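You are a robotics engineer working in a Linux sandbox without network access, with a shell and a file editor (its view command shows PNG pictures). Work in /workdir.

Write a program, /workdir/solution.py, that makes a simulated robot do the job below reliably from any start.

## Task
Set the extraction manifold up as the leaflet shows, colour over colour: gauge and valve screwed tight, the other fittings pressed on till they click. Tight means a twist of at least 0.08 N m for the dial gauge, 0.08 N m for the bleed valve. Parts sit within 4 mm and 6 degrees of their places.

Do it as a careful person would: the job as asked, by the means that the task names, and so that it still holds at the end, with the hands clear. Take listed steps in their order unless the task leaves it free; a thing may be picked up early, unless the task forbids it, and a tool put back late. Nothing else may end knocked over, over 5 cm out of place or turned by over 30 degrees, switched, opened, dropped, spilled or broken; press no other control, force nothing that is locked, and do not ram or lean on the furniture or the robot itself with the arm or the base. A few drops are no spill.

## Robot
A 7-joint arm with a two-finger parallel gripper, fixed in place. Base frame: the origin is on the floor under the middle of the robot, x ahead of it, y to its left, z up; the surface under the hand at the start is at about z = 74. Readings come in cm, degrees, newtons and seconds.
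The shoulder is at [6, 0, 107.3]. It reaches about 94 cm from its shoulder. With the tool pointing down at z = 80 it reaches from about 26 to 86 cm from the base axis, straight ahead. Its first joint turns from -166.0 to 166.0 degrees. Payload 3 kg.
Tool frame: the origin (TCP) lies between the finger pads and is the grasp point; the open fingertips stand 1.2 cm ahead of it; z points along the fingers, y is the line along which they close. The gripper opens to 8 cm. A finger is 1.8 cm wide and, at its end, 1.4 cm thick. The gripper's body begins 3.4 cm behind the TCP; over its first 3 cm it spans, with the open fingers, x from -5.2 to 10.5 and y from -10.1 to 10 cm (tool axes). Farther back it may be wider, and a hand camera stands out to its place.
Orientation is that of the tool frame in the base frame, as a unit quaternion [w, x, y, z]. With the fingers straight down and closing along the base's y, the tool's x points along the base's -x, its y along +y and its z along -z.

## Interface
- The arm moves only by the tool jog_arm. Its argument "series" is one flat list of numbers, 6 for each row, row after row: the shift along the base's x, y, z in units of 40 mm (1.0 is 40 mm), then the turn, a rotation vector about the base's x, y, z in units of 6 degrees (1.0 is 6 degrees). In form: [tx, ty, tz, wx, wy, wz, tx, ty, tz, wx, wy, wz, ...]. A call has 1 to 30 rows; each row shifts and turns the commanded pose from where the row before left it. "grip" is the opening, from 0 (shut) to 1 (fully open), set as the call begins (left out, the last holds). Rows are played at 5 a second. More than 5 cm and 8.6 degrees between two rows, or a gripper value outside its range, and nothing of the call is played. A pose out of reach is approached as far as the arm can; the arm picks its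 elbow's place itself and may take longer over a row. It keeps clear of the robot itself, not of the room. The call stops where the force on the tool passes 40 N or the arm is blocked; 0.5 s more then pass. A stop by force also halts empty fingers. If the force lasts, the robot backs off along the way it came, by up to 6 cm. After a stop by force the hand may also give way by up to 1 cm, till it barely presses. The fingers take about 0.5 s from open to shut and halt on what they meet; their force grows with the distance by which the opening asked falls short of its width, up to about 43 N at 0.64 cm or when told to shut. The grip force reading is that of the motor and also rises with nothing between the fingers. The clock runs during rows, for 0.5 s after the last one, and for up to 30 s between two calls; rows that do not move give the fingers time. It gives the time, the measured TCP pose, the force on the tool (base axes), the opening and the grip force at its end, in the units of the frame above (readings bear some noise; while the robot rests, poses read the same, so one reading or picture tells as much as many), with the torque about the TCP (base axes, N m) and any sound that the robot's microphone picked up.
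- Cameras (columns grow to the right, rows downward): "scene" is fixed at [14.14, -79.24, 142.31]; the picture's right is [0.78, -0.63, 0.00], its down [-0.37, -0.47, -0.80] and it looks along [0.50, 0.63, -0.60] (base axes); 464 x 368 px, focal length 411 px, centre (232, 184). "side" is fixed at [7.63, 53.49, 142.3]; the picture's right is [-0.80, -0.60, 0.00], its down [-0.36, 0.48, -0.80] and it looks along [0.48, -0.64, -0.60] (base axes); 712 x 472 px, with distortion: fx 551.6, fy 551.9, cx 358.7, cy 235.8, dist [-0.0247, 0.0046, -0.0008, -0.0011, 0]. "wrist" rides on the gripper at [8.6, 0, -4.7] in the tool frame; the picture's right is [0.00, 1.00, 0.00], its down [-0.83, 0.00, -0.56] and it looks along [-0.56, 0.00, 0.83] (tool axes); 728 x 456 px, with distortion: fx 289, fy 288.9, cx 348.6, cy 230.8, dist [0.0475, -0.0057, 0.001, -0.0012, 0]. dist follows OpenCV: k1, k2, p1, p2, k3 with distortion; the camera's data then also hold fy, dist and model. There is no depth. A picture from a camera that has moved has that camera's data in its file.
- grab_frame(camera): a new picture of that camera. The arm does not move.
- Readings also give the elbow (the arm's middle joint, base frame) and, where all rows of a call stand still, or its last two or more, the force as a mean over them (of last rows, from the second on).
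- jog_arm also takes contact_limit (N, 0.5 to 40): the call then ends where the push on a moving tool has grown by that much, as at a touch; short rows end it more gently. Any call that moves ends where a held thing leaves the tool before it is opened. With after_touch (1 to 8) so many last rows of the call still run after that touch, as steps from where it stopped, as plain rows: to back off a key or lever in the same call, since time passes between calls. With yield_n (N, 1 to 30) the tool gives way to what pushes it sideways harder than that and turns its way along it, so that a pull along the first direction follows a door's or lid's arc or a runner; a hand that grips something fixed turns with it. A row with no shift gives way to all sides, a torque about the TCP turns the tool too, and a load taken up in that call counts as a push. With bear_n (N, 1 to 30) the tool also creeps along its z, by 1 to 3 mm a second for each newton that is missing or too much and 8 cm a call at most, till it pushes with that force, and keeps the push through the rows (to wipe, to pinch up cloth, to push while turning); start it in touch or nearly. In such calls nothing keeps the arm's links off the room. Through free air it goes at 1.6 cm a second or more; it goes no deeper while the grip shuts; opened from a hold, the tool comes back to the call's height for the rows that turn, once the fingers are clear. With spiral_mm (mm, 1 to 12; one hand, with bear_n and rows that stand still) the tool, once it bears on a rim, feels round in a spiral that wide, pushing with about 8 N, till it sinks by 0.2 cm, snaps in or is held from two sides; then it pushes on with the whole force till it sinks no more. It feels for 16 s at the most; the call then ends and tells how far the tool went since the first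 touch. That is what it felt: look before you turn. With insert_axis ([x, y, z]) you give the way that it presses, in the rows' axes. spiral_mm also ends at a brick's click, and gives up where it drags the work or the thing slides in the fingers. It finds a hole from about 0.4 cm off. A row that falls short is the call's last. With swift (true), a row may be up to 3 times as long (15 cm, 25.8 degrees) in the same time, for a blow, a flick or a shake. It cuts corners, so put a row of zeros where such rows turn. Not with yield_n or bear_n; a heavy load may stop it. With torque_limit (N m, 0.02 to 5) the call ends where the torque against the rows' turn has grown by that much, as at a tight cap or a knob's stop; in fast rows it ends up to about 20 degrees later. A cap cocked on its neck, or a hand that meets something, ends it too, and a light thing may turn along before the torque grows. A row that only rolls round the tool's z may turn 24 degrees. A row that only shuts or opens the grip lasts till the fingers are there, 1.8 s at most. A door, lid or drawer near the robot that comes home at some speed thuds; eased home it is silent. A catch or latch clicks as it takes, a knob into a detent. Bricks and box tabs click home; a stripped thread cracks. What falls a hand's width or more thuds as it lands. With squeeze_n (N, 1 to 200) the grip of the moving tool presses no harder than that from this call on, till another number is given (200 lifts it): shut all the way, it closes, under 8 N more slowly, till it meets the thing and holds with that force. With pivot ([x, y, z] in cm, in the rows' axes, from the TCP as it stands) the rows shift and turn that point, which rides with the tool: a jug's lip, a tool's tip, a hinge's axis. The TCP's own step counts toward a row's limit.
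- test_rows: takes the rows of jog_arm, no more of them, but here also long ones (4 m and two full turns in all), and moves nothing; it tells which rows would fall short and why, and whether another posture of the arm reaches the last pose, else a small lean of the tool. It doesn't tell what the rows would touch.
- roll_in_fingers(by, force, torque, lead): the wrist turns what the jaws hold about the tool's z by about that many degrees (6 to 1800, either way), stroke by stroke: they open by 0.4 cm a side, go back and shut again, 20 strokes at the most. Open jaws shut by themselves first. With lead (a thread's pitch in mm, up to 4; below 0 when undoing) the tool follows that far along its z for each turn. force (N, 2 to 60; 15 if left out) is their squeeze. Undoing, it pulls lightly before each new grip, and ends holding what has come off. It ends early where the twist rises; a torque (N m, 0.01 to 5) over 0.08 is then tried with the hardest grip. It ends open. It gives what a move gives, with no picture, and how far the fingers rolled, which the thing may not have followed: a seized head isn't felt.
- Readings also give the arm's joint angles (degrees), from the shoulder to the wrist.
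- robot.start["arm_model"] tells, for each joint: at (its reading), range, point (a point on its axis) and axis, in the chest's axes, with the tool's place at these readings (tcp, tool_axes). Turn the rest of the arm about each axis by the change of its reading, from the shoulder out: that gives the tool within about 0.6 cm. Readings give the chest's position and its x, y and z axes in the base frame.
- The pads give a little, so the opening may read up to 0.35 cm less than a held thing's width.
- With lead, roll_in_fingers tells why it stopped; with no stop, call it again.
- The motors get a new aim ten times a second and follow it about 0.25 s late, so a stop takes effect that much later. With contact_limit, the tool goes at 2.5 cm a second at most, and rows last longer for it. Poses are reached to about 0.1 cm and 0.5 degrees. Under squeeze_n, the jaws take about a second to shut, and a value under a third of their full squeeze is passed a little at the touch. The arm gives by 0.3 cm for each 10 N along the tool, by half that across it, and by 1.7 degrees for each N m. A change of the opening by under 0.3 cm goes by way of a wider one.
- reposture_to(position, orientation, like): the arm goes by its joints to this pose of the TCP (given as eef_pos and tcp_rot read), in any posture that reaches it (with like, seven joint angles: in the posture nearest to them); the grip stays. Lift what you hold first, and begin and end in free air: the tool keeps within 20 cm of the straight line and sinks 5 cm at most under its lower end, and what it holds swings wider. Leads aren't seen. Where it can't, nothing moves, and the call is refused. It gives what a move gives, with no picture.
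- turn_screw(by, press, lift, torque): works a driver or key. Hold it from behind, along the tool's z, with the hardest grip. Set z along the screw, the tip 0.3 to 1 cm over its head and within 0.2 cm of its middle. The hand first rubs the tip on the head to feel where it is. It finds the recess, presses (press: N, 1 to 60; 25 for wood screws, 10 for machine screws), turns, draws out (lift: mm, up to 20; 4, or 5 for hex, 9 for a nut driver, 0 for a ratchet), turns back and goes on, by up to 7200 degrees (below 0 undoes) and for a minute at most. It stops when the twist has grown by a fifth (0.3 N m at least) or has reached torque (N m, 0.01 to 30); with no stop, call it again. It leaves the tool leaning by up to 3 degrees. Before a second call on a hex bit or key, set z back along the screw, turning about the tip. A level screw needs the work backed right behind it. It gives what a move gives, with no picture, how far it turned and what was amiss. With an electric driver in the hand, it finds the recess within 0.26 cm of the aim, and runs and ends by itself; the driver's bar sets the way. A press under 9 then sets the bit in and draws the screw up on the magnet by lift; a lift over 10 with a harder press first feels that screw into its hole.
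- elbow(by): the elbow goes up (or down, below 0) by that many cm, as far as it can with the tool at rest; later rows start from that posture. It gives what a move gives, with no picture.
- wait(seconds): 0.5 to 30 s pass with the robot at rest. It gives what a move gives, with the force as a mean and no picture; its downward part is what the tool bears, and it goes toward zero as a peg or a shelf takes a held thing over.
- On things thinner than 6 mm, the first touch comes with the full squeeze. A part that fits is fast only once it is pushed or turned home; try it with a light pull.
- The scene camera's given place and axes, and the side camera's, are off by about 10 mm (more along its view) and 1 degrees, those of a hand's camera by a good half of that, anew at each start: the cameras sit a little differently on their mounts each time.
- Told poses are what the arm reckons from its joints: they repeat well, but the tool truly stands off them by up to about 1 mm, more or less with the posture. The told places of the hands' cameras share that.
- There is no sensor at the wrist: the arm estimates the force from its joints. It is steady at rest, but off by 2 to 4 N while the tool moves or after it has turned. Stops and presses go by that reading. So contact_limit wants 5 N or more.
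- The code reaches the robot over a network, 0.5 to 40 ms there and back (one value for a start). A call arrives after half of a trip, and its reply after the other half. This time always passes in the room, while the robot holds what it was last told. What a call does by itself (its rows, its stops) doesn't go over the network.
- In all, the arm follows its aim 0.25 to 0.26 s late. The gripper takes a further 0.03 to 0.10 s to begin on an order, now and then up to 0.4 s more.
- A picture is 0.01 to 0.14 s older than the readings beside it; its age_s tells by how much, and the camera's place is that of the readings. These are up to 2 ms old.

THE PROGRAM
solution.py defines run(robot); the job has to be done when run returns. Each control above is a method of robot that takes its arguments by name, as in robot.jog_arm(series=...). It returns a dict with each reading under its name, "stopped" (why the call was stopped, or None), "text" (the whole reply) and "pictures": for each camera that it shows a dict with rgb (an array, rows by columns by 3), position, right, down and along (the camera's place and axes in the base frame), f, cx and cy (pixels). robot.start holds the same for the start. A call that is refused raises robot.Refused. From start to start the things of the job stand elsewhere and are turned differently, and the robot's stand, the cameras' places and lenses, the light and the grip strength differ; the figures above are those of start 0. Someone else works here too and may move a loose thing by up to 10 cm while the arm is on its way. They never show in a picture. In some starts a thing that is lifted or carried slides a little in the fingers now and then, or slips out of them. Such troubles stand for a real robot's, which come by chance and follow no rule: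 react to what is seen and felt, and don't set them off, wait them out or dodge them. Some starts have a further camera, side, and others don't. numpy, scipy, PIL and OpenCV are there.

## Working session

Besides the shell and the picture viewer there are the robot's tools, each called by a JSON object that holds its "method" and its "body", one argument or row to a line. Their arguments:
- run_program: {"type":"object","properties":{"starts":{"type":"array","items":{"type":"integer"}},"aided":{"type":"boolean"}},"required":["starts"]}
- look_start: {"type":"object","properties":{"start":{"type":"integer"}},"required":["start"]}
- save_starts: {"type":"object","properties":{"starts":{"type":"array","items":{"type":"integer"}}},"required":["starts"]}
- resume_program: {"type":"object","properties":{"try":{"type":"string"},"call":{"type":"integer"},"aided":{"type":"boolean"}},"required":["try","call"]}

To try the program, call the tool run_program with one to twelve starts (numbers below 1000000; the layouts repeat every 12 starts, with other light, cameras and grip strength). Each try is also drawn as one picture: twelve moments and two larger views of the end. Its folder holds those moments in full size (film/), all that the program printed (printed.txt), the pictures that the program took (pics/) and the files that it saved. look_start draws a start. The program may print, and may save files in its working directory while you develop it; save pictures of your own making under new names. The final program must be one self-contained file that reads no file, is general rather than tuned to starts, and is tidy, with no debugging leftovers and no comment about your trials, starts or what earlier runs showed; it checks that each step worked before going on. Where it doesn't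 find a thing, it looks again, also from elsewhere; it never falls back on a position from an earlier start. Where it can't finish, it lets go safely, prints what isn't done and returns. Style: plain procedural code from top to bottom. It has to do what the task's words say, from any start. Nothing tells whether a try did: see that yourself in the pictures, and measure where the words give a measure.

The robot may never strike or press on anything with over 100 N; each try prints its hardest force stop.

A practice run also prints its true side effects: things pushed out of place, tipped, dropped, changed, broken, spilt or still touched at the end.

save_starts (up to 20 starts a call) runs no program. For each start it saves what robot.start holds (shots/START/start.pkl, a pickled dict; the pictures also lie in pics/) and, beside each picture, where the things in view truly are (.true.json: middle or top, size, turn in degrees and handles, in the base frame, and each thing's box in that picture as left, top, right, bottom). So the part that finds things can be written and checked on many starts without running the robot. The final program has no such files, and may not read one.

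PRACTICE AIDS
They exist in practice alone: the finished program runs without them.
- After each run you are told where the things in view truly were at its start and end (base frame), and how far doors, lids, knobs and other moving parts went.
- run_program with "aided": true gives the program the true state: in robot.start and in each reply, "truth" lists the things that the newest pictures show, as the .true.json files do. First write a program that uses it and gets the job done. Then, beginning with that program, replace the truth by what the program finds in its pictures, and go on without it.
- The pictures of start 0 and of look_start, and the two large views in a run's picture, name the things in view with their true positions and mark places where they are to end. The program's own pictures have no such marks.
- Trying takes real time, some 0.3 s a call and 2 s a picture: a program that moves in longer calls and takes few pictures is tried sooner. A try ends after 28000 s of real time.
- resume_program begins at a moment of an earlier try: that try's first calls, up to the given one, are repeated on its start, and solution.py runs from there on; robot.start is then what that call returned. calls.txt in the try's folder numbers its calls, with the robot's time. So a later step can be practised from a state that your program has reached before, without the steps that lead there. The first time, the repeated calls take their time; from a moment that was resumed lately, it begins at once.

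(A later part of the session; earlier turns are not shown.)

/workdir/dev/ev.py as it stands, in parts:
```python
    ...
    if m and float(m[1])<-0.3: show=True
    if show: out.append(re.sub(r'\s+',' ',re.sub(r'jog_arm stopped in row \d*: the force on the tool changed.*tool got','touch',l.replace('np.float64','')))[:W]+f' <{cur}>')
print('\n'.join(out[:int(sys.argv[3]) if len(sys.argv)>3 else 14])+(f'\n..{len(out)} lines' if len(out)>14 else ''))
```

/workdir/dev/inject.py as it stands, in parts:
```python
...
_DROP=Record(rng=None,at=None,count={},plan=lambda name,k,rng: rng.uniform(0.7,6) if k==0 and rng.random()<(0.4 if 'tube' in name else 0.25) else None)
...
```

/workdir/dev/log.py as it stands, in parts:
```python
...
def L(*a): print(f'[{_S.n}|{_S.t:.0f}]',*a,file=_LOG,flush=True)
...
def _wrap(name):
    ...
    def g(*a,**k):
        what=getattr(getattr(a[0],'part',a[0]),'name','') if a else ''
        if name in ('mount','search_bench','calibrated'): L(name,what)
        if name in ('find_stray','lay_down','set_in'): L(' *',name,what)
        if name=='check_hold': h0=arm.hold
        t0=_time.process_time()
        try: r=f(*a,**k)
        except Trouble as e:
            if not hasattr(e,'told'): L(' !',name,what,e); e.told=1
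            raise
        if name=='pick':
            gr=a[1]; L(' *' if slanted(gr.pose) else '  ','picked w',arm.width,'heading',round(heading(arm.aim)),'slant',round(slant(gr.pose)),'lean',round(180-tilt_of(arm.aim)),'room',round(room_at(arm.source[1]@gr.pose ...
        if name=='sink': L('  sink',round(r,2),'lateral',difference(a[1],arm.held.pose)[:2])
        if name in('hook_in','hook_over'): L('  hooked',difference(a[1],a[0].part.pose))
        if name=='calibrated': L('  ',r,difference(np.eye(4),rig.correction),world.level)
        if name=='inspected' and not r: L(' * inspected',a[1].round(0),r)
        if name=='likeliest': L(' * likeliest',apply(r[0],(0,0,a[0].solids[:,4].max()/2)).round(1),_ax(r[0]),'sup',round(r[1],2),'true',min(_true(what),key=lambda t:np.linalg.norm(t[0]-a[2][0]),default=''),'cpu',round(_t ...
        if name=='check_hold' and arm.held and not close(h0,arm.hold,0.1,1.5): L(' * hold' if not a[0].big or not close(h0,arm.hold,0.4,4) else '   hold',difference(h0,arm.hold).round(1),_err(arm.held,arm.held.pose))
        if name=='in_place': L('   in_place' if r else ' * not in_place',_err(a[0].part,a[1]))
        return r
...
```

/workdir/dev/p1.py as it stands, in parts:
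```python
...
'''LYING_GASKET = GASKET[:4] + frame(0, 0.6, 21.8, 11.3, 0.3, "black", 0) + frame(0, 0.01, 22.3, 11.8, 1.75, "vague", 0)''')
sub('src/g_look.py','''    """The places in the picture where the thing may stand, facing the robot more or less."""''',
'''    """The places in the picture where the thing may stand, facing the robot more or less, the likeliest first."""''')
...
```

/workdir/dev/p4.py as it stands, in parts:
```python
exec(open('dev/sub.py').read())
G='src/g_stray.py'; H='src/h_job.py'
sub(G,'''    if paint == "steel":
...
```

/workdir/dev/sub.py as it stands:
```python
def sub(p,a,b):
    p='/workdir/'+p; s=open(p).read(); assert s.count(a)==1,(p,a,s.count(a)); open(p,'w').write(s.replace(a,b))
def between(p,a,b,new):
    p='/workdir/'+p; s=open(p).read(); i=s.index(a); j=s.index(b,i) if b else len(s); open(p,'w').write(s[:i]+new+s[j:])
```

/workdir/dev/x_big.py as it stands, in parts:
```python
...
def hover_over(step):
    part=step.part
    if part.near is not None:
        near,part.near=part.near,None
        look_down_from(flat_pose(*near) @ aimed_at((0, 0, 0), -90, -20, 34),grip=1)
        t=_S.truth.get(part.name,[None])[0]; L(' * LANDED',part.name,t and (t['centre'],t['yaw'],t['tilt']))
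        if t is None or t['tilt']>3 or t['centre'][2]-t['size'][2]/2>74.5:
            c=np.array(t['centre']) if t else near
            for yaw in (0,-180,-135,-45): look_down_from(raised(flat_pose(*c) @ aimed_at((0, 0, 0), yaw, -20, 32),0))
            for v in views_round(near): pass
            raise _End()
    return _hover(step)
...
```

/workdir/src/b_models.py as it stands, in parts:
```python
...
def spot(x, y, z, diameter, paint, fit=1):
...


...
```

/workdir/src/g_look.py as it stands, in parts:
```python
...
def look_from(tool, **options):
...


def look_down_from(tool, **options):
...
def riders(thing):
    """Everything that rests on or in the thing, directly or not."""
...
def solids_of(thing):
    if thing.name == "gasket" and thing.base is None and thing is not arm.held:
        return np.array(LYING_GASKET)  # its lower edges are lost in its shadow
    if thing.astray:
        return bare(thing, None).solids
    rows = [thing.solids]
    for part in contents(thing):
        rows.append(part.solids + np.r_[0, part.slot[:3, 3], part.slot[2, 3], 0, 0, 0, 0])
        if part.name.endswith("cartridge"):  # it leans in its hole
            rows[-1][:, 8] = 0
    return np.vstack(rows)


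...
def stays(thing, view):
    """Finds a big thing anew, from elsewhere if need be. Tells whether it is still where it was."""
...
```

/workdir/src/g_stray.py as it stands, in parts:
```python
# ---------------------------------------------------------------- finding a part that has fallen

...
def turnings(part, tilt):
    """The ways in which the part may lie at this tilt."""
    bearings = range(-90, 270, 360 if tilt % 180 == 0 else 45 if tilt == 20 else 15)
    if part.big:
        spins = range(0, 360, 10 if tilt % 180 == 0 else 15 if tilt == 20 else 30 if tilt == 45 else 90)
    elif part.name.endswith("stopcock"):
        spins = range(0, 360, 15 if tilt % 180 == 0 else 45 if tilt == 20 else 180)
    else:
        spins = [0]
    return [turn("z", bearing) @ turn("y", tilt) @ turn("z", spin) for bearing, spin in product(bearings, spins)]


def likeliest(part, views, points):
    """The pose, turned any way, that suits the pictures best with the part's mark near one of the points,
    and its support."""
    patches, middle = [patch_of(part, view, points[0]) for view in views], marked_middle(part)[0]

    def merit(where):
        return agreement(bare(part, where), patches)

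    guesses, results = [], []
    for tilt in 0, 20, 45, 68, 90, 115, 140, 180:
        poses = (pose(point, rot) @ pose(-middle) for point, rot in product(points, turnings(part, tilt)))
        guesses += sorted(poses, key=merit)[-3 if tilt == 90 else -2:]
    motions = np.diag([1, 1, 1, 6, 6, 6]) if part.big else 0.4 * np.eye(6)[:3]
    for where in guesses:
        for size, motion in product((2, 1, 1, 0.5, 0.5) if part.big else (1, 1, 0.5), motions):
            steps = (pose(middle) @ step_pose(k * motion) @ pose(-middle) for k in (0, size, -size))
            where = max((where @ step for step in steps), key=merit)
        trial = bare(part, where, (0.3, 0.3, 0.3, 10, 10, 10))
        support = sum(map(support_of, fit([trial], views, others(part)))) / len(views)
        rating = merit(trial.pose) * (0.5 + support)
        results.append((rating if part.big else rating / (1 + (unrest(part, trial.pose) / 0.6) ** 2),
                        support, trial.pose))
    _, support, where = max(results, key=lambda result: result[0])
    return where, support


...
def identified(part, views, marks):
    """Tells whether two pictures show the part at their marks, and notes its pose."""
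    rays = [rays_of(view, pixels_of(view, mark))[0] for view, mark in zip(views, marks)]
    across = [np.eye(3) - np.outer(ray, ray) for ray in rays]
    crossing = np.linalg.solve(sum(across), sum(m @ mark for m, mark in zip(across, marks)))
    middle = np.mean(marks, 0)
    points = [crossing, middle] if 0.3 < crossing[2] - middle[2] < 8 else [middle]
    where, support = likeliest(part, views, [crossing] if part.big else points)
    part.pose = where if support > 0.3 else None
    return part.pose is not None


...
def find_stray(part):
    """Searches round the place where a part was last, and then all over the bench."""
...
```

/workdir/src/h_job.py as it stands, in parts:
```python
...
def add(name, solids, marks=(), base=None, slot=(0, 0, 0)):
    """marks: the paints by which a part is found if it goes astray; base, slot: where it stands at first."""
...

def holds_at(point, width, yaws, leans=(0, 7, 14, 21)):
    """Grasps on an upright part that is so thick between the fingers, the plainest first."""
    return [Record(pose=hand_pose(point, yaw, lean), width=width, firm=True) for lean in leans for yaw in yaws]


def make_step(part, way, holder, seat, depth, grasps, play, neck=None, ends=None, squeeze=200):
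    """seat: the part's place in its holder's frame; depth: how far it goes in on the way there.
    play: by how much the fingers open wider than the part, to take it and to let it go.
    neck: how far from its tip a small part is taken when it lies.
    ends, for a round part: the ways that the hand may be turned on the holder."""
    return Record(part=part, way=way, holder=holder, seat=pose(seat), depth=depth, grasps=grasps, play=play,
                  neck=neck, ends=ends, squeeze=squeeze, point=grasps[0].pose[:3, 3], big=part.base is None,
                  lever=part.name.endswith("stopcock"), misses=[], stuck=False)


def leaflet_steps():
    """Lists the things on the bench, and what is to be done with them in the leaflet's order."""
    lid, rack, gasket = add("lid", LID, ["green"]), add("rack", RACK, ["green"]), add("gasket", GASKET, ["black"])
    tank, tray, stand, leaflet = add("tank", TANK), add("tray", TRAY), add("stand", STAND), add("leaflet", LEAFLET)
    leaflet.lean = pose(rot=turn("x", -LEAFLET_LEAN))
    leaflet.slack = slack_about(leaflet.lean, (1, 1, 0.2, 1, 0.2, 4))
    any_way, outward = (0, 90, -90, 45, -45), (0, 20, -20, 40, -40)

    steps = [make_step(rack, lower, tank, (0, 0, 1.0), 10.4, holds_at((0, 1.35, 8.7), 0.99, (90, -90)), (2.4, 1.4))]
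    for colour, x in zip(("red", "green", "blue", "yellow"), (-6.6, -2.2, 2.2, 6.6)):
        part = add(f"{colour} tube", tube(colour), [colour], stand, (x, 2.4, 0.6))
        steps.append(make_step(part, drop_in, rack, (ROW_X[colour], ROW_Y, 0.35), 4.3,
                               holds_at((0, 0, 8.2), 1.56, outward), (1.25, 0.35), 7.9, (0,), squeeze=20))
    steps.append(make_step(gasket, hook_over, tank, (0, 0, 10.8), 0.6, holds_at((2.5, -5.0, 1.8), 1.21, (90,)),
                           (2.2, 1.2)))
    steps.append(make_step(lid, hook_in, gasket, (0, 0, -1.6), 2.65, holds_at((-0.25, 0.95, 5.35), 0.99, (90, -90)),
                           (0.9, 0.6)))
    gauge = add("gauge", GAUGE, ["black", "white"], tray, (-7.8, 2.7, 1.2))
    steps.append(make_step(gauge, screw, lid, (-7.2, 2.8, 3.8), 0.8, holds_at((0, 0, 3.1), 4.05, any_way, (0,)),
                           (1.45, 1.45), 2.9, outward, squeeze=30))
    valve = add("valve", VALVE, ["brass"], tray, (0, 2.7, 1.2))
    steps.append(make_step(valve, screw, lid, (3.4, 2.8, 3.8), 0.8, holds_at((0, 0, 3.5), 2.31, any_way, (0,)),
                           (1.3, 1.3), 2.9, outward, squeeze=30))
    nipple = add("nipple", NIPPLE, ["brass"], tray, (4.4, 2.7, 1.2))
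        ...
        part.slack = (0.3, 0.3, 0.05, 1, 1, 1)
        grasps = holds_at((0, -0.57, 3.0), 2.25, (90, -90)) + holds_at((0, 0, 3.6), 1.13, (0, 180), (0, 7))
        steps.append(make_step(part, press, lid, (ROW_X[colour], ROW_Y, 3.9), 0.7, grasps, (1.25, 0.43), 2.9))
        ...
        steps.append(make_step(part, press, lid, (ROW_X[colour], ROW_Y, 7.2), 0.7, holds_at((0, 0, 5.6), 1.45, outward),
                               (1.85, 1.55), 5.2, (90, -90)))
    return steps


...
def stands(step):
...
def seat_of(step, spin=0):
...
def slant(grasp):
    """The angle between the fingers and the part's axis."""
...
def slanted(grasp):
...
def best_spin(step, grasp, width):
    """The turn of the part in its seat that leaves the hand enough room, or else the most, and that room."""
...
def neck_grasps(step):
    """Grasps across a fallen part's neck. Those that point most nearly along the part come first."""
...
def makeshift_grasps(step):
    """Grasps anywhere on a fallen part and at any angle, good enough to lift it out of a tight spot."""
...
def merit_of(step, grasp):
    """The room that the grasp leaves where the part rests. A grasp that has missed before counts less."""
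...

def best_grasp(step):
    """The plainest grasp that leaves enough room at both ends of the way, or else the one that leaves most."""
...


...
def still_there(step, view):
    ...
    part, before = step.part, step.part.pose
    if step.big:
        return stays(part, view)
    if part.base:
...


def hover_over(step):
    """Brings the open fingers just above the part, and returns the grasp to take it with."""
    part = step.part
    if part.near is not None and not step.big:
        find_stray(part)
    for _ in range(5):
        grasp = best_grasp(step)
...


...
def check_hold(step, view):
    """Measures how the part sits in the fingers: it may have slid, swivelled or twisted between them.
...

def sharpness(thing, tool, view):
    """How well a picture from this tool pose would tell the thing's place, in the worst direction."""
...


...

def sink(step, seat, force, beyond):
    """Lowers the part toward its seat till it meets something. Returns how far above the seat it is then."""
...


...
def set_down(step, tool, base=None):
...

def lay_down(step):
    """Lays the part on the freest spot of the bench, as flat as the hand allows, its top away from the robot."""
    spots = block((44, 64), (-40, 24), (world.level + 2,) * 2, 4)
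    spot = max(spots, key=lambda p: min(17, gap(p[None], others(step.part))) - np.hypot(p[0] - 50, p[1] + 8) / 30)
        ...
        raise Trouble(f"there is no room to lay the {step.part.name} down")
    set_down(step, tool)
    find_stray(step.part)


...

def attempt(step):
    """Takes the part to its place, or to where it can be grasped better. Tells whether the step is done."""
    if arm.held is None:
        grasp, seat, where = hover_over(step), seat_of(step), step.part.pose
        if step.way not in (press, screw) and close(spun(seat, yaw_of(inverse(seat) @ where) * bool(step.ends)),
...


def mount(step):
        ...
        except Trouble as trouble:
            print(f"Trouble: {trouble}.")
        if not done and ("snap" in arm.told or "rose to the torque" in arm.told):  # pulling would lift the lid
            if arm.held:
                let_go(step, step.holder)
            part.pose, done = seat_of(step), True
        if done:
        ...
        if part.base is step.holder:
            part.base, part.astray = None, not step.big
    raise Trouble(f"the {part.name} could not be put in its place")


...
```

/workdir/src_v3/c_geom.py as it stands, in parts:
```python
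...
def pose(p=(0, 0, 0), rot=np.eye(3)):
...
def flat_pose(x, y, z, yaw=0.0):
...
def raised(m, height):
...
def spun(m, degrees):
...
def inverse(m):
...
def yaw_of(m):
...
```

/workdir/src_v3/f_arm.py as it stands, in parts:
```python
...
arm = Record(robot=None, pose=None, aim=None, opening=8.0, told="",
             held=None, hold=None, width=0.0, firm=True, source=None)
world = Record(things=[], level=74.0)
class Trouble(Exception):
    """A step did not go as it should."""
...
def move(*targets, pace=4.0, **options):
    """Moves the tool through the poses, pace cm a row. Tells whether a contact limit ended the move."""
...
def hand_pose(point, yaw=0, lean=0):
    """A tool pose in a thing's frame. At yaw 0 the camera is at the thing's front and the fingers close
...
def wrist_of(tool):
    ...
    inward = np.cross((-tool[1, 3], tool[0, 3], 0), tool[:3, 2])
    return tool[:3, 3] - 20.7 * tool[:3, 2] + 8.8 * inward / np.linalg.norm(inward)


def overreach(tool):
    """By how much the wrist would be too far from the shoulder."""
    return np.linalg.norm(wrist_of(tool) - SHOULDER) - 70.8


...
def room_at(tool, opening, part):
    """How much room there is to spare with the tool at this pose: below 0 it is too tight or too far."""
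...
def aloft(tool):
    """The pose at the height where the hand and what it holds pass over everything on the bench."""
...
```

```bash
cd /workdir; cat > dev/p5.py <<'EOF'
exec(open('dev/sub.py').read())
G='src/g_stray.py'; H='src/h_job.py'; K='src/g_look.py'
sub(K,'''    if thing.astray:
        return bare''','''    if thing.astray and not thing.big:
        return bare''')
sub(G,'''    for tilt in 0, 20, 45, 68, 90, 115, 140, 180:
        poses''','''    for tilt in (0, 20, 45, 68) if part.big else (0, 20, 45, 68, 90, 115, 140, 180):
        poses''')
sub(G,'''[-3 if tilt == 90 else -2:]''','''[-3 if tilt == 90 or part.big else -2:]''')
sub(G,'''10 if tilt % 180 == 0 else 15 if tilt == 20 else 30 if tilt == 45 else 90)''','''10 if tilt == 0 else 15 if tilt == 20 else 30)''')
sub(G,'''    part.pose = where if support > 0.3 else None
''','''    if part.name == "gasket" and yaw_of(where) > 0:  # it is the same both ways round
        where = spun(where, 180)
    part.pose = where if support > 0.3 else None
''')
sub(H,'''def holds_at(point, width, yaws, leans=(0, 7, 14, 21)):
    """Grasps on an upright part that is so thick between the fingers, the plainest first."""
    return [Record(pose=hand_pose(point, yaw, lean), width=width, firm=True) for lean in leans for yaw in yaws]
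''','''def holds_at(point, width, yaws, leans=(0, 7, 14, 21), firm=True):
    """Grasps on an upright part that is so thick between the fingers, the plainest first.
    A grasp that is not firm serves only to take the part out of a tight spot."""
    return [Record(pose=hand_pose(point, yaw, lean), width=width, firm=firm) for lean in leans for yaw in yaws]
''')
sub(H,'''point=grasps[0].pose[:3, 3], big=part.base is None,
                  lever=part.name.endswith("stopcock"), misses=[], stuck=False)''','''point=grasps[0].pose[:3, 3], big=part.big,
                  lever=part.name.endswith("stopcock"), home=None, misses=[], stuck=False)''')
between(H,'    steps = [make_step(rack,','    for colour, x in zip(("red", "green", "blue", "yellow")','''    grasps = holds_at((0, 1.35, 8.7), 0.99, across, (0,))
    for width, yaws in (4.35, along), (0.99, across):
        grasps += holds_at((0, 1.35, 8.7), width, yaws, (0, -15, -30, -45, 25), False)
    steps = [make_step(rack, lower, tank, (0, 0, 1.0), 10.4, grasps, (2.4, 1.4))]
''')
sub(H,'''    any_way, outward = (0, 90, -90, 45, -45), (0, 20, -20, 40, -40)''','''    any_way, outward, across, along = (0, 90, -90, 45, -45), (0, 20, -20, 40, -40), (90, -90), (0, 180)''')
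between(H,'    steps.append(make_step(gasket,','    gauge = add(','''    grasps = holds_at((2.5, -5.0, 1.8), 1.21, (90,), (0,))
    for x, y, yaws in (0, 5, across), (0, -5, across), (10.25, 0, along), (-10.25, 0, along):
        grasps += holds_at((x, y, 1.8), 1.21, yaws, (0, -25), False)
    steps.append(make_step(gasket, hook_over, tank, (0, 0, 10.8), 0.6, grasps, (2.2, 1.2)))
    grasps = holds_at((-0.25, 0.95, 5.35), 0.99, across, (0,))
    grasps += holds_at((-1.1, 1.0, 5.35), 3.15, along, (0, -15, -30, 15), False)
    steps.append(make_step(lid, hook_in, gasket, (0, 0, -1.6), 2.65, grasps, (0.9, 0.6)))
''')
sub(H,'''holds_at((0, -0.57, 3.0), 2.25, (90, -90)) + holds_at((0, 0, 3.6), 1.13, (0, 180), (0, 7))''','''holds_at((0, -0.57, 3.0), 2.25, across) + holds_at((0, 0, 3.6), 1.13, along, (0, 7))''')
sub(H,'''(1.85, 1.55), 5.2, (90, -90)))''','''(1.85, 1.55), 5.2, across))''')
between(H,'def best_grasp','# ------','''def merit_at_end(step, grasp):
    """The room that the grasp leaves where it takes the part. A grasp that calls for a second one counts less."""
    if not grasp.firm:
        return min(0.3, room_at(step.home @ grasp.pose, grasp.width + step.play[1], step.part)) - 0.5
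    return max(-0.5, best_spin(step, grasp.pose, grasp.width)[1] if slant(grasp.pose) < 78 else -1)


def best_grasp(step):
    """The plainest grasp that leaves enough room at both ends of the way, or else the one that leaves most."""
    best, most, roomiest = None, -np.inf, -np.inf
    for rank, grasp in enumerate(step.grasps if stands(step) else neck_grasps(step)):
        merit = merit_of(step, grasp)
        if merit - 0.015 * rank + 0.3 > most:
            total = merit - 0.015 * rank + merit_at_end(step, grasp)
            if total > most:
                best, most, roomiest = grasp, total, merit
    if stands(step) or roomiest > 0:
        return best
    return max([best] + makeshift_grasps(step), key=lambda grasp: merit_of(step, grasp))


''')
sub(H,'''    if step.big:
        return stays(part, view)''','''    if step.big and not part.astray:
        return stays(part, view)''')
sub(H,'''    if part.near is not None and not step.big:''','''    if part.near is not None:''')
between(H,'def sharpness','def sink','''def landmark_of(step):
    """What shows best where the seat is. The tank is of glass, but the rack fits closely in it."""
    return next((rider for rider in riders(step.holder) if rider.name == "rack"), step.holder)


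def bring(step):
    """Holds the part just above its seat, and returns the seat as a close picture shows it.
    A big part hides its seat, which was looked at before it was picked up."""
    arrived = np.linalg.norm(arm.held.pose[:2, 3] - seat_of(step)[:2, 3]) < 1
    if not arrived:
        move(raised(arm.aim, 5), pace=2.5)
    for _ in range(4):
        aslant, spin = slanted(inverse(arm.hold)), best_spin(step, inverse(arm.hold), arm.width)[0]
        above = aloft(seat_of(step) @ hand_pose(step.point) if aslant else seat_of(step, spin) @ inverse(arm.hold))
        if not (arrived or step.big or stays(landmark_of(step), look_from(above))):
            continue
        view = look_from(raised(seat_of(step, spin) @ inverse(arm.hold), step.depth + 1.2))
        check_hold(step, view)
        if step.big or aslant or stays(landmark_of(step), view):
            return seat_of(step, spin)
        arrived = False
    raise Trouble(f"the {step.holder.name} does not stay in one place")


''')
between(H,'def lay_down','    spots = block','''def free_spot(step):
    """The tool pose that lays a small part on the freest spot of the bench, as flat as the hand allows and with
    its top away from the robot."""
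''')
sub(H,'''    set_down(step, tool)
    find_stray(step.part)
''','''    return tool


def lay_down(step):
    set_down(step, step.home @ inverse(arm.hold) if step.big else free_spot(step))
    find_stray(step.part)
''')
sub(H,'''def attempt(step):
    """Takes the part to its place, or to where it can be grasped better. Tells whether the step is done."""
    if arm.held is None:
''','''def sight_seat(step):
    """Looks at a big part's seat while the hand is still empty."""
    for _ in range(4):
        above = flat_pose(*step.holder.pose[:2, 3], world.level, yaw_of(step.holder.pose)) @ hand_pose((0, -5, 25), 90)
        if stays(landmark_of(step), look_down_from(above, grip=1)):
            return
    raise Trouble(f"the {step.holder.name} does not stay in one place")


def attempt(step):
    """Takes the part to its place, or to where it can be grasped better. Tells whether the step is done."""
    if arm.held is None:
        if step.big and step.part.near is None and not step.part.astray:
            sight_seat(step)
''')
sub(H,'''    part = step.part
    for _ in range(10):
        arm.told, done = "", False''','''    part, failures, step.home = step.part, 0, step.part.pose
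    for _ in range(12):
        arm.told, done = "", False''')
sub(H,'''            print(f"Trouble: {trouble}.")
''','''            print(f"Trouble: {trouble}.")
            failures = failures + 1 if arm.held else 0
            if failures >= (2 if step.big else 3):  # it may not sit in the fingers as it seems to
                failures, arm.firm = 0, False
''')
sub(H,'''            part.base, part.astray = None, not step.big
''','''            part.base, part.astray = None, True
''')
EOF
python3 dev/p5.py; python3 dev/names.py 2>&1 | tail -3
```

```text
unused globals []
```

```bash
cd /workdir; cat > dev/p6.py <<'EOF'
exec(open('dev/sub.py').read())
H='src/h_job.py'
sub(H,'''        if step.big and step.part.near is None and not step.part.astray:
            sight_seat(step)
''','''        if step.part.near is not None:
            find_stray(step.part)
        if step.big and np.linalg.norm(step.part.pose[:2, 3] - step.holder.pose[:2, 3]) > 18:
            sight_seat(step)
''')
sub(H,'''    if part.near is not None:
        find_stray(part)
    for _ in range(5):''','''    for _ in range(5):''')
sub('dev/log.py',"L(' *' if slanted(gr.pose) else","L(' *' if slanted(gr.pose) or not gr.firm else")
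sub('dev/log.py',"'picked w',arm.width,","'picked w',arm.width,'' if gr.firm else 'loose',")
EOF
python3 dev/p6.py
cat > dev/x_big.py <<'EOF'

# ---- development: drop big parts
_ls=leaflet_steps
def leaflet_steps():
    return [s for s in _ls() if s.big]
_DROP.plan=lambda name,k,rng: rng.uniform(3,7) if k<(2 if name=='rack' else 1) else None
EOF
dev/mk.sh dev/log.py dev/inject.py dev/x_big.py; python3 -c "import ast;ast.parse(open('solution.py').read())"
```

```text
(no output)
```

{"method": "run_program", "body": {
  "starts": [14,15,16,17,18,20,21,23],
  "aided": true
}}

```text
start 14: the program ran to its end; ended at 425 s after 199 calls; force stops 0; side effects: none; picture: runs/027_start14/film.png
truly, at the start (base frame, cm): manifold tank middle [59.5, -10.9, 79.7], turned -74.0 degrees; collection rack middle [69.1, 14.8, 78.9], turned -90.0 degrees; tank gasket middle [55.0, 19.0, 74.5], turned -102.0 degrees; manifold lid middle [70.9, -38.9, 77.0], turned -94.0 degrees; red banded tube middle [83.9, 11.1, 78.9], turned -84.0 degrees; yellow banded tube middle [83.0, 19.9, 78.9], turned -84.0 degrees; green banded tube middle [84.3, 6.7, 78.9], turned -84.0 degrees; blue banded tube middle [83.4, 15.5, 78.9], turned -84.0 degrees; dial gauge middle [49.2, -28.7, 77.1], turned -71.0 degrees; bleed valve middle [51.7, -36.1, 76.9], turned -71.0 degrees; hose nipple middle [53.1, -40.2, 77.4], turned -71.0 degrees; port stopper middle [49.4, -46.1, 76.5], turned -71.0 degrees; port stopper middle [54.5, -44.4, 76.5], turned -71.0 degrees; red stopcock middle [44.8, -33.8, 77.2], turned -71.0 degrees; yellow stopcock middle [47.6, -42.1, 77.2], turned -71.0 degrees; green stopcock middle [43.4, -29.6, 77.2], turned -71.0 degrees
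truly, at the end (base frame, cm): manifold tank middle [59.5, -10.9, 79.7], turned -74.0 degrees; collection rack middle [59.6, -10.8, 79.9], turned -74.0 degrees; tank gasket middle [59.5, -10.8, 85.3], turned -73.0 degrees; manifold lid middle [65.7, -23.5, 83.1], turned -123.0 degrees; red banded tube middle [83.9, 11.1, 78.9], turned -84.0 degrees; yellow banded tube middle [83.0, 19.9, 78.9], turned -84.0 degrees; green banded tube middle [84.3, 6.7, 78.9], turned -84.0 degrees; blue banded tube middle [83.4, 15.5, 78.9], turned -84.0 degrees; dial gauge middle [49.2, -28.7, 77.1], turned -71.0 degrees; bleed valve middle [51.7, -36.1, 76.9], turned -71.0 degrees; hose nipple middle [53.1, -40.2, 77.4], turned -71.0 degrees; port stopper middle [49.4, -46.1, 76.5], turned -71.0 degrees; port stopper middle [54.5, -44.4, 76.5], turned -71.0 degrees; red stopcock middle [44.8, -33.8, 77.2], turned -71.0 degrees; yellow stopcock middle [47.6, -42.1, 77.2], turned -71.0 degrees; green stopcock middle [43.4, -29.6, 77.2], turned -71.0 degrees
Trouble: the rack slipped out of the fingers.
Trouble: the rack slipped out of the fingers.
Trouble: the gasket slipped out of the fingers.
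Trouble: the lid slipped out of the fingers.
Trouble: the fingers did not get round the lid.
Trouble: the fingers did not get round the lid.
Trouble: the fingers did not get round the lid.
Trouble: the fingers did not get round the lid.
Trouble: the fingers did not get round the lid.
Trouble: the fingers did not get round the lid.
Stopped: the lid could not be put in its place. Not done: lid.

start 15: the program ran to its end; ended at 209 s after 97 calls; force stops 0; side effects: none; picture: runs/027_start15/film.png
truly, at the start (base frame, cm): manifold tank middle [59.6, -10.2, 79.7], turned -94.0 degrees; collection rack middle [68.4, 15.3, 78.9], turned -88.0 degrees; tank gasket middle [43.1, 10.4, 74.5], turned -94.0 degrees; manifold lid middle [67.9, -38.7, 77.0], turned -114.0 degrees; red banded tube middle [86.0, 16.9, 78.9], turned -71.0 degrees; yellow banded tube middle [83.0, 25.1, 78.9], turned -71.0 degrees; green banded tube middle [87.5, 12.7, 78.9], turned -71.0 degrees; blue banded tube middle [84.5, 21.0, 78.9], turned -71.0 degrees; dial gauge middle [52.6, -28.2, 77.1], turned -102.0 degrees; bleed valve middle [50.9, -35.8, 76.9], turned -102.0 degrees; hose nipple middle [50.0, -40.1, 77.4], turned -102.0 degrees; port stopper middle [43.8, -43.3, 76.5], turned -102.0 degrees; port stopper middle [49.1, -44.4, 76.5], turned -102.0 degrees; red stopcock middle [46.2, -30.3, 77.2], turned -102.0 degrees; yellow stopcock middle [44.3, -38.9, 77.2], turned -102.0 degrees; green stopcock middle [47.1, -26.0, 77.2], turned -102.0 degrees
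truly, at the end (base frame, cm): manifold tank middle [59.7, -10.2, 79.7], turned -94.0 degrees; collection rack middle [59.7, -10.2, 79.9], turned -94.0 degrees; tank gasket middle [59.7, -10.2, 85.3], turned -94.0 degrees; manifold lid middle [59.7, -10.1, 86.3], turned -94.0 degrees; red banded tube middle [86.0, 16.9, 78.9], turned -71.0 degrees; yellow banded tube middle [83.0, 25.1, 78.9], turned -71.0 degrees; green banded tube middle [87.5, 12.7, 78.9], turned -71.0 degrees; blue banded tube middle [84.5, 21.0, 78.9], turned -71.0 degrees; dial gauge middle [52.6, -28.2, 77.1], turned -102.0 degrees; bleed valve middle [50.9, -35.8, 76.9], turned -102.0 degrees; hose nipple middle [50.0, -40.1, 77.4], turned -102.0 degrees; port stopper middle [43.8, -43.3, 76.5], turned -102.0 degrees; port stopper middle [49.1, -44.4, 76.5], turned -102.0 degrees; red stopcock middle [46.2, -30.3, 77.2], turned -102.0 degrees; yellow stopcock middle [44.3, -38.9, 77.2], turned -102.0 degrees; green stopcock middle [47.1, -26.0, 77.2], turned -102.0 degrees
Trouble: the rack slipped out of the fingers.
Trouble: the gasket slipped out of the fingers.
Trouble: the lid slipped out of the fingers.

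start 16: the program ran to its end; ended at 404 s after 160 calls; force stops 0; side effects: none; picture: runs/027_start16/film.png
truly, at the start (base frame, cm): manifold tank middle [56.8, -9.4, 79.7], turned -70.0 degrees; collection rack middle [68.5, 17.8, 78.9], turned -93.0 degrees; tank gasket middle [52.9, 16.8, 74.5], turned -73.0 degrees; manifold lid middle [69.6, -37.5, 77.0], turned -117.0 degrees; red banded tube middle [86.1, 16.2, 78.9], turned -77.0 degrees; yellow banded tube middle [84.1, 24.8, 78.9], turned -77.0 degrees; green banded tube middle [87.1, 11.9, 78.9], turned -77.0 degrees; blue banded tube middle [85.1, 20.5, 78.9], turned -77.0 degrees; dial gauge middle [54.9, -29.9, 77.1], turned -103.0 degrees; bleed valve middle [53.1, -37.5, 76.9], turned -103.0 degrees; hose nipple middle [52.1, -41.8, 77.4], turned -103.0 degrees; port stopper middle [45.8, -44.8, 76.5], turned -103.0 degrees; port stopper middle [51.1, -46.1, 76.5], turned -103.0 degrees; red stopcock middle [48.5, -31.9, 77.2], turned -103.0 degrees; yellow stopcock middle [46.4, -40.5, 77.2], turned -103.0 degrees; green stopcock middle [49.5, -27.6, 77.2], turned -103.0 degrees
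truly, at the end (base frame, cm): manifold tank middle [56.8, -9.4, 79.7], turned -70.0 degrees; collection rack middle [56.9, -9.5, 79.9], turned -71.0 degrees; tank gasket middle [56.6, -9.4, 85.4], turned -70.0 degrees; manifold lid middle [60.8, -20.6, 83.5], turned -154.0 degrees; red banded tube middle [86.1, 16.2, 78.9], turned -77.0 degrees; yellow banded tube middle [84.1, 24.8, 78.9], turned -77.0 degrees; green banded tube middle [87.1, 11.9, 78.9], turned -77.0 degrees; blue banded tube middle [85.1, 20.5, 78.9], turned -77.0 degrees; dial gauge middle [54.9, -30.0, 77.1], turned -103.0 degrees; bleed valve middle [53.1, -37.5, 76.9], turned -103.0 degrees; hose nipple middle [52.1, -41.8, 77.4], turned -103.0 degrees; port stopper middle [45.8, -44.8, 76.5], turned -103.0 degrees; port stopper middle [51.1, -46.1, 76.5], turned -103.0 degrees; red stopcock middle [48.5, -31.9, 77.2], turned -103.0 degrees; yellow stopcock middle [46.4, -40.5, 77.2], turned -103.0 degrees; green stopcock middle [49.5, -27.6, 77.2], turned -103.0 degrees
Trouble: the rack slipped out of the fingers.
Trouble: the gasket slipped out of the fingers.
Trouble: the lid slipped out of the fingers.
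Trouble: the fingers did not get round the lid.
Trouble: the fingers did not get round the lid.
Trouble: the fingers did not get round the lid.
Trouble: the fingers did not get round the lid.
Trouble: the lid is nowhere to be seen.
Stopped: the lid could not be put in its place. Not done: lid.

start 17: the program ran to its end; ended at 210 s after 96 calls; force stops 0; side effects: none; picture: runs/027_start17/film.png
truly, at the start (base frame, cm): manifold tank middle [58.2, -11.5, 79.7], turned -109.0 degrees; collection rack middle [69.1, 16.1, 78.9], turned -100.0 degrees; tank gasket middle [44.4, 15.9, 74.5], turned -84.0 degrees; manifold lid middle [71.4, -38.6, 77.0], turned -92.0 degrees; red banded tube middle [86.0, 13.3, 78.9], turned -77.0 degrees; yellow banded tube middle [84.0, 21.9, 78.9], turned -77.0 degrees; green banded tube middle [87.0, 9.0, 78.9], turned -77.0 degrees; blue banded tube middle [85.0, 17.6, 78.9], turned -77.0 degrees; dial gauge middle [58.3, -31.2, 77.1], turned -111.0 degrees; bleed valve middle [55.5, -38.5, 76.9], turned -111.0 degrees; hose nipple middle [53.9, -42.6, 77.4], turned -111.0 degrees; port stopper middle [47.3, -44.7, 76.5], turned -111.0 degrees; port stopper middle [52.3, -46.7, 76.5], turned -111.0 degrees; red stopcock middle [51.7, -32.2, 77.2], turned -111.0 degrees; yellow stopcock middle [48.5, -40.4, 77.2], turned -111.0 degrees; green stopcock middle [53.3, -28.2, 77.2], turned -111.0 degrees
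truly, at the end (base frame, cm): manifold tank middle [58.2, -11.5, 79.7], turned -109.0 degrees; collection rack middle [58.3, -11.5, 79.9], turned -109.0 degrees; tank gasket middle [58.2, -11.5, 85.3], turned -109.0 degrees; manifold lid middle [58.2, -11.6, 86.3], turned -109.0 degrees; red banded tube middle [86.0, 13.3, 78.9], turned -77.0 degrees; yellow banded tube middle [84.0, 21.9, 78.9], turned -77.0 degrees; green banded tube middle [87.0, 9.0, 78.9], turned -77.0 degrees; blue banded tube middle [85.0, 17.6, 78.9], turned -77.0 degrees; dial gauge middle [58.3, -31.2, 77.1], turned -111.0 degrees; bleed valve middle [55.5, -38.5, 76.9], turned -111.0 degrees; hose nipple middle [53.9, -42.6, 77.4], turned -111.0 degrees; port stopper middle [47.3, -44.7, 76.5], turned -111.0 degrees; port stopper middle [52.3, -46.7, 76.5], turned -111.0 degrees; red stopcock middle [51.7, -32.2, 77.2], turned -111.0 degrees; yellow stopcock middle [48.5, -40.4, 77.2], turned -111.0 degrees; green stopcock middle [53.3, -28.2, 77.2], turned -111.0 degrees
Trouble: the rack slipped out of the fingers.
Trouble: the gasket slipped out of the fingers.
Trouble: the lid slipped out of the fingers.

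start 18: the program ran to its end; ended at 113 s after 70 calls; force stops 0; side effects: none; picture: runs/027_start18/film.png
truly, at the start (base frame, cm): manifold tank middle [56.7, -11.1, 79.7], turned -62.0 degrees; collection rack middle [67.9, 16.5, 78.9], turned -90.0 degrees; tank gasket middle [50.4, 18.9, 74.5], turned -90.0 degrees; manifold lid middle [74.3, -34.6, 77.0], turned -89.0 degrees; red banded tube middle [85.2, 16.8, 78.9], turned -80.0 degrees; yellow banded tube middle [83.7, 25.5, 78.9], turned -80.0 degrees; green banded tube middle [86.0, 12.5, 78.9], turned -80.0 degrees; blue banded tube middle [84.5, 21.1, 78.9], turned -80.0 degrees; dial gauge middle [59.4, -32.6, 77.1], turned -89.0 degrees; bleed valve middle [59.6, -40.4, 76.9], turned -89.0 degrees; hose nipple middle [59.7, -44.8, 77.4], turned -89.0 degrees; port stopper middle [54.3, -49.3, 76.5], turned -89.0 degrees; port stopper middle [59.7, -49.2, 76.5], turned -89.0 degrees; red stopcock middle [53.7, -36.1, 77.2], turned -89.0 degrees; yellow stopcock middle [53.8, -44.9, 77.2], turned -89.0 degrees; green stopcock middle [53.6, -31.7, 77.2], turned -89.0 degrees
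truly, at the end (base frame, cm): manifold tank middle [56.7, -11.1, 79.7], turned -62.0 degrees; collection rack middle [71.7, -2.8, 77.3], turned -79.0 degrees; tank gasket middle [50.4, 18.9, 74.5], turned -90.0 degrees; manifold lid middle [74.3, -34.6, 77.0], turned -89.0 degrees; red banded tube middle [85.2, 16.8, 78.9], turned -80.0 degrees; yellow banded tube middle [83.7, 25.5, 78.9], turned -80.0 degrees; green banded tube middle [86.0, 12.5, 78.9], turned -80.0 degrees; blue banded tube middle [84.5, 21.1, 78.9], turned -80.0 degrees; dial gauge middle [59.4, -32.6, 77.1], turned -89.0 degrees; bleed valve middle [59.6, -40.4, 76.9], turned -89.0 degrees; hose nipple middle [59.7, -44.8, 77.4], turned -89.0 degrees; port stopper middle [54.3, -49.3, 76.5], turned -89.0 degrees; port stopper middle [59.7, -49.2, 76.5], turned -89.0 degrees; red stopcock middle [53.7, -36.1, 77.2], turned -89.0 degrees; yellow stopcock middle [53.8, -44.9, 77.2], turned -89.0 degrees; green stopcock middle [53.6, -31.7, 77.2], turned -89.0 degrees
Trouble: the rack slipped out of the fingers.
Trouble: the rack is nowhere to be seen.
Trouble: the rack is nowhere to be seen.
Stopped: the rack could not be put in its place. Not done: rack, gasket, lid.

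start 20: the program ran to its end; ended at 357 s after 162 calls; force stops 0; side effects: none; picture: runs/027_start20/film.png
truly, at the start (base frame, cm): manifold tank middle [61.6, -9.9, 79.7], turned -63.0 degrees; collection rack middle [68.3, 14.1, 78.9], turned -86.0 degrees; tank gasket middle [55.0, 18.2, 74.5], turned -85.0 degrees; manifold lid middle [64.9, -38.8, 77.0], turned -92.0 degrees; red banded tube middle [86.8, 12.7, 78.9], turned -78.0 degrees; yellow banded tube middle [84.9, 21.3, 78.9], turned -78.0 degrees; green banded tube middle [87.7, 8.4, 78.9], turned -78.0 degrees; blue banded tube middle [85.8, 17.0, 78.9], turned -78.0 degrees; dial gauge middle [49.4, -27.2, 77.1], turned -81.0 degrees; bleed valve middle [50.5, -34.9, 76.9], turned -81.0 degrees; hose nipple middle [51.2, -39.3, 77.4], turned -81.0 degrees; port stopper middle [46.5, -44.4, 76.5], turned -81.0 degrees; port stopper middle [51.8, -43.6, 76.5], turned -81.0 degrees; red stopcock middle [44.1, -31.4, 77.2], turned -81.0 degrees; yellow stopcock middle [45.4, -40.1, 77.2], turned -81.0 degrees; green stopcock middle [43.5, -27.1, 77.2], turned -81.0 degrees
truly, at the end (base frame, cm): manifold tank middle [61.6, -9.9, 79.7], turned -63.0 degrees; collection rack middle [61.7, -10.0, 79.9], turned -62.0 degrees; tank gasket middle [61.6, -10.0, 85.3], turned -63.0 degrees; manifold lid middle [61.5, -10.0, 86.3], turned -63.0 degrees; red banded tube middle [86.8, 12.7, 78.9], turned -78.0 degrees; yellow banded tube middle [84.9, 21.3, 78.9], turned -78.0 degrees; green banded tube middle [87.7, 8.4, 78.9], turned -78.0 degrees; blue banded tube middle [85.8, 17.0, 78.9], turned -78.0 degrees; dial gauge middle [49.4, -27.2, 77.1], turned -81.0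 degrees; bleed valve middle [50.5, -34.9, 76.9], turned -81.0 degrees; hose nipple middle [51.2, -39.3, 77.4], turned -81.0 degrees; port stopper middle [46.5, -44.4, 76.5], turned -81.0 degrees; port stopper middle [51.8, -43.6, 76.5], turned -81.0 degrees; red stopcock middle [44.1, -31.4, 77.2], turned -81.0 degrees; yellow stopcock middle [45.4, -40.1, 77.2], turned -81.0 degrees; green stopcock middle [43.5, -27.1, 77.2], turned -81.0 degrees
Trouble: the rack slipped out of the fingers.
Trouble: the gasket slipped out of the fingers.
Trouble: the lid slipped out of the fingers.
Trouble: the fingers did not get round the lid.
Trouble: the fingers did not get round the lid.
Trouble: the fingers did not get round the lid.
Trouble: the fingers did not get round the lid.

start 21: the program ran to its end; ended at 111 s after 72 calls; force stops 0; side effects: none; picture: runs/027_start21/film.png
truly, at the start (base frame, cm): manifold tank middle [55.7, -9.8, 79.7], turned -94.0 degrees; collection rack middle [69.9, 9.8, 78.9], turned -90.0 degrees; tank gasket middle [55.3, 15.7, 74.5], turned -88.0 degrees; manifold lid middle [64.7, -39.4, 77.0], turned -86.0 degrees; red banded tube middle [84.2, 15.5, 78.9], turned -88.0 degrees; yellow banded tube middle [83.8, 24.3, 78.9], turned -88.0 degrees; green banded tube middle [84.3, 11.1, 78.9], turned -88.0 degrees; blue banded tube middle [84.0, 19.9, 78.9], turned -88.0 degrees; dial gauge middle [53.6, -27.8, 77.1], turned -108.0 degrees; bleed valve middle [51.1, -35.2, 76.9], turned -108.0 degrees; hose nipple middle [49.7, -39.3, 77.4], turned -108.0 degrees; port stopper middle [43.2, -41.8, 76.5], turned -108.0 degrees; port stopper middle [48.4, -43.5, 76.5], turned -108.0 degrees; red stopcock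 middle [47.0, -29.2, 77.2], turned -108.0 degrees; yellow stopcock middle [44.2, -37.5, 77.2], turned -108.0 degrees; green stopcock middle [48.3, -25.0, 77.2], turned -108.0 degrees
truly, at the end (base frame, cm): manifold tank middle [55.7, -9.8, 79.7], turned -94.0 degrees; collection rack middle [70.8, -3.0, 77.3], turned -106.0 degrees; tank gasket middle [55.3, 15.7, 74.5], turned -88.0 degrees; manifold lid middle [64.7, -39.4, 77.0], turned -86.0 degrees; red banded tube middle [84.2, 15.5, 78.9], turned -88.0 degrees; yellow banded tube middle [83.8, 24.3, 78.9], turned -88.0 degrees; green banded tube middle [84.3, 11.1, 78.9], turned -88.0 degrees; blue banded tube middle [84.0, 19.9, 78.9], turned -88.0 degrees; dial gauge middle [53.6, -27.8, 77.1], turned -108.0 degrees; bleed valve middle [51.1, -35.2, 76.9], turned -108.0 degrees; hose nipple middle [49.7, -39.3, 77.4], turned -108.0 degrees; port stopper middle [43.2, -41.8, 76.5], turned -108.0 degrees; port stopper middle [48.4, -43.5, 76.5], turned -108.0 degrees; red stopcock middle [47.0, -29.2, 77.2], turned -108.0 degrees; yellow stopcock middle [44.2, -37.5, 77.2], turned -108.0 degrees; green stopcock middle [48.3, -25.0, 77.2], turned -108.0 degrees
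Trouble: the rack slipped out of the fingers.
Trouble: the rack is nowhere to be seen.
Trouble: the rack is nowhere to be seen.
Stopped: the rack could not be put in its place. Not done: rack, gasket, lid.

start 23: the program ran to its end; ended at 305 s after 140 calls; force stops 0; side effects: none; picture: runs/027_start23/film.png
truly, at the start (base frame, cm): manifold tank middle [62.4, -9.2, 79.7], turned -111.0 degrees; collection rack middle [71.7, 16.7, 78.9], turned -94.0 degrees; tank gasket middle [57.6, 15.9, 74.5], turned -86.0 degrees; manifold lid middle [62.3, -40.4, 77.0], turned -98.0 degrees; red banded tube middle [87.8, 15.3, 78.9], turned -80.0 degrees; yellow banded tube middle [86.3, 23.9, 78.9], turned -80.0 degrees; green banded tube middle [88.6, 10.9, 78.9], turned -80.0 degrees; blue banded tube middle [87.0, 19.6, 78.9], turned -80.0 degrees; dial gauge middle [48.0, -25.0, 77.1], turned -97.0 degrees; bleed valve middle [47.0, -32.7, 76.9], turned -97.0 degrees; hose nipple middle [46.5, -37.1, 77.4], turned -97.0 degrees; port stopper middle [40.7, -40.9, 76.5], turned -97.0 degrees; port stopper middle [46.0, -41.5, 76.5], turned -97.0 degrees; red stopcock middle [41.8, -27.7, 77.2], turned -97.0 degrees; yellow stopcock middle [40.7, -36.4, 77.2], turned -97.0 degrees; green stopcock middle [42.3, -23.3, 77.2], turned -97.0 degrees
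truly, at the end (base frame, cm): manifold tank middle [62.4, -9.2, 79.7], turned -111.0 degrees; collection rack middle [62.4, -9.3, 79.9], turned -111.0 degrees; tank gasket middle [62.4, -9.2, 85.3], turned -111.0 degrees; manifold lid middle [62.4, -9.0, 86.3], turned -111.0 degrees; red banded tube middle [87.8, 15.3, 78.9], turned -80.0 degrees; yellow banded tube middle [86.3, 23.9, 78.9], turned -80.0 degrees; green banded tube middle [88.6, 10.9, 78.9], turned -80.0 degrees; blue banded tube middle [87.0, 19.6, 78.9], turned -80.0 degrees; dial gauge middle [48.0, -25.0, 77.1], turned -97.0 degrees; bleed valve middle [47.0, -32.7, 76.9], turned -97.0 degrees; hose nipple middle [46.5, -37.1, 77.4], turned -97.0 degrees; port stopper middle [40.7, -40.9, 76.5], turned -97.0 degrees; port stopper middle [46.0, -41.5, 76.5], turned -97.0 degrees; red stopcock middle [41.8, -27.7, 77.2], turned -97.0 degrees; yellow stopcock middle [40.7, -36.4, 77.2], turned -97.0 degrees; green stopcock middle [42.3, -23.3, 77.2], turned -97.0 degrees
Trouble: the rack slipped out of the fingers.
Trouble: the gasket slipped out of the fingers.
Trouble: the gasket slipped out of the fingers.
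Trouble: the lid slipped out of the fingers.
```

```bash
cd /workdir; for k in 14 15 16 17 18 20 21 23; do echo "== $k"; grep -e DROP -e likeliest -e ' \* picked' -e lay_down -e ' ! ' -e 'left the tool' -e 'not in_place' runs/027_start$k/log.txt | grep -v slipped | sed -e 's/np.float64//g' -e 's/  */ /g' -e 's/jog_arm stopped.*/NATURAL/' -e 's/ \* / /' -e 's/the fingers did not get round the/round/' | cut -c1-135 | uniq -f1 | head -14; done
```

```text
== 14
[34|58] DROP rack 4.3
[78|135] likeliest [60.6 -8. 90.4] tilt 0 bear -82 sup 0.98 true ([60.6, -8.0, 90.4], -76.0, 0) cpu 23.6
[91|174] DROP rack 5.7
[99|186] likeliest [ 59.6 -10.8 79.9] tilt 0 bear -31 sup 1.0 true ([59.6, -10.8, 79.9], -74.0, 0) cpu 21.4
[117|235] DROP gasket 7.0
[125|247] likeliest [ 59.2 -11.3 86. ] tilt 5 bear -139 sup 1.0 true ([59.3, -11.4, 86.0], -74.0, 4) cpu 15.3
[156|304] DROP lid 3.7
[165|319] likeliest [ 65.7 -23.5 83.1] tilt 49 bear -73 sup 0.95 true ([65.8, -23.5, 83.1], -121.0, 48) cpu 26.0
[170|360] ! pick lid round lid
[198|423] ! mount lid the lid could not be put in its place
== 15
[37|62] DROP rack 5.9
[45|73] likeliest [ 59.8 -10.1 79.9] tilt 0 bear -70 sup 0.87 true ([59.7, -10.2, 79.9], -94.0, 0) cpu 20.0
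[61|118] DROP gasket 5.5
[70|130] likeliest [ 59.7 -10.1 85.3] tilt 0 bear -165 sup 0.98 true ([59.7, -10.2, 85.3], -94.0, 0) cpu 13.0
[85|167] DROP lid 5.3
[93|178] likeliest [ 59.7 -10.1 86.2] tilt 0 bear -18 sup 0.96 true ([59.7, -10.1, 86.3], -94.0, 0) cpu 23.2
== 16
[35|62] DROP rack 5.2
[43|73] likeliest [56.9 -9.5 79.8] tilt 1 bear -127 sup 1.0 true ([56.9, -9.5, 79.9], -71.0, 0) cpu 20.0
[59|119] DROP gasket 5.2
[67|131] likeliest [56.9 -9.5 85.5] tilt 2 bear -84 sup 0.99 true ([56.8, -9.6, 85.7], -71.0, 2) cpu 12.3
[81|160] DROP lid 4.1
[92|179] likeliest [ 57.6 -18.5 81.4] tilt 76 bear 161 sup 0.18 true ([62.0, -20.2, 84.7], -118.0, 61) cpu 23.4
[102|217] likeliest [ 62. -20.2 84.6] tilt 61 bear -70 sup 0.91 true ([62.0, -20.2, 84.7], -118.0, 61) cpu 29.2
[107|260] ! pick lid round lid
[125|302] likeliest [ 61.3 -20.8 84.3] tilt 66 bear -69 sup 0.94 true ([61.2, -20.9, 84.4], -139.0, 66) cpu 25.9
[130|341] ! pick lid round lid
[159|403] ! find_stray lid the lid is nowhere to be seen
[159|403] ! mount lid the lid could not be put in its place
== 17
[35|59] DROP rack 4.8
[43|70] likeliest [ 58.2 -11.5 79.8] tilt 0 bear -143 sup 0.99 true ([58.3, -11.5, 79.9], -109.0, 0) cpu 22.1
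[59|116] DROP gasket 4.9
[67|128] likeliest [ 58.2 -11.4 85.3] tilt 0 bear -115 sup 1.0 true ([58.2, -11.5, 85.3], -109.0, 0) cpu 14.2
[84|167] DROP lid 6.4
[92|177] likeliest [ 58.2 -11.5 86.2] tilt 1 bear -13 sup 0.95 true ([58.2, -11.6, 86.3], -109.0, 0) cpu 24.6
== 18
[32|52] DROP rack 4.5
[53|88] ! find_stray rack the rack is nowhere to be seen
[69|112] ! search_bench rack the rack is nowhere to be seen
[69|112] ! mount rack the rack could not be put in its place
== 20
[35|57] DROP rack 5.1
[43|68] likeliest [ 61.7 -10. 80. ] tilt 0 bear -131 sup 1.0 true ([61.7, -10.0, 79.9], -62.0, 0) cpu 23.3
[59|118] DROP gasket 6.1
[67|131] likeliest [61.6 -9.9 85.5] tilt 0 bear 41 sup 0.97 true ([61.6, -10.0, 85.3], -63.0, 0) cpu 15.6
[81|163] DROP lid 4.6
[90|178] likeliest [ 62.3 -12.5 87.9] tilt 16 bear 23 sup 0.95 true ([62.3, -12.6, 87.8], -67.0, 16) cpu 24.6
[96|214] ! pick lid round lid
[122|260] picked w 3.18 loose heading 33 slant 0 lean 16 room 2.7 [0. 0.3]
[122|260] lay_down lid
[133|283] likeliest [ 64.9 -38.8 77. ] tilt 1 bear -4 sup 0.95 true ([64.9, -38.9, 77.0], -92.0, 0) cpu 25.9
== 21
[34|54] DROP rack 3.5
[55|89] ! find_stray rack the rack is nowhere to be seen
[71|110] ! search_bench rack the rack is nowhere to be seen
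[71|110] ! mount rack the rack could not be put in its place
== 23
[37|63] DROP rack 6.5
[45|74] likeliest [62.4 -9.4 79.9] tilt 0 bear -78 sup 0.96 true ([62.4, -9.3, 79.9], -111.0, 0) cpu 19.9
[65|128] picked w 1.2 loose heading -99 slant 0 lean 0 room 0.48 [0. 0.3]
[65|128] lay_down gasket
[67|136] DROP gasket 6.7
[75|148] likeliest [57.8 15.8 74.6] tilt 0 bear 34 sup 0.7 true ([57.8, 15.9, 74.5], -86.0, 0) cpu 14.4
[92|191] likeliest [55. 15. 74.5] tilt 0 bear 40 sup 0.69 true ([55.0, 15.2, 74.5], -86.0, 0) cpu 12.0
[128|261] DROP lid 5.5
[136|272] likeliest [62.4 -9.1 86.3] tilt 0 bear -8 sup 0.95 true ([62.4, -9.0, 86.3], -111.0, 0) cpu 24.7
```

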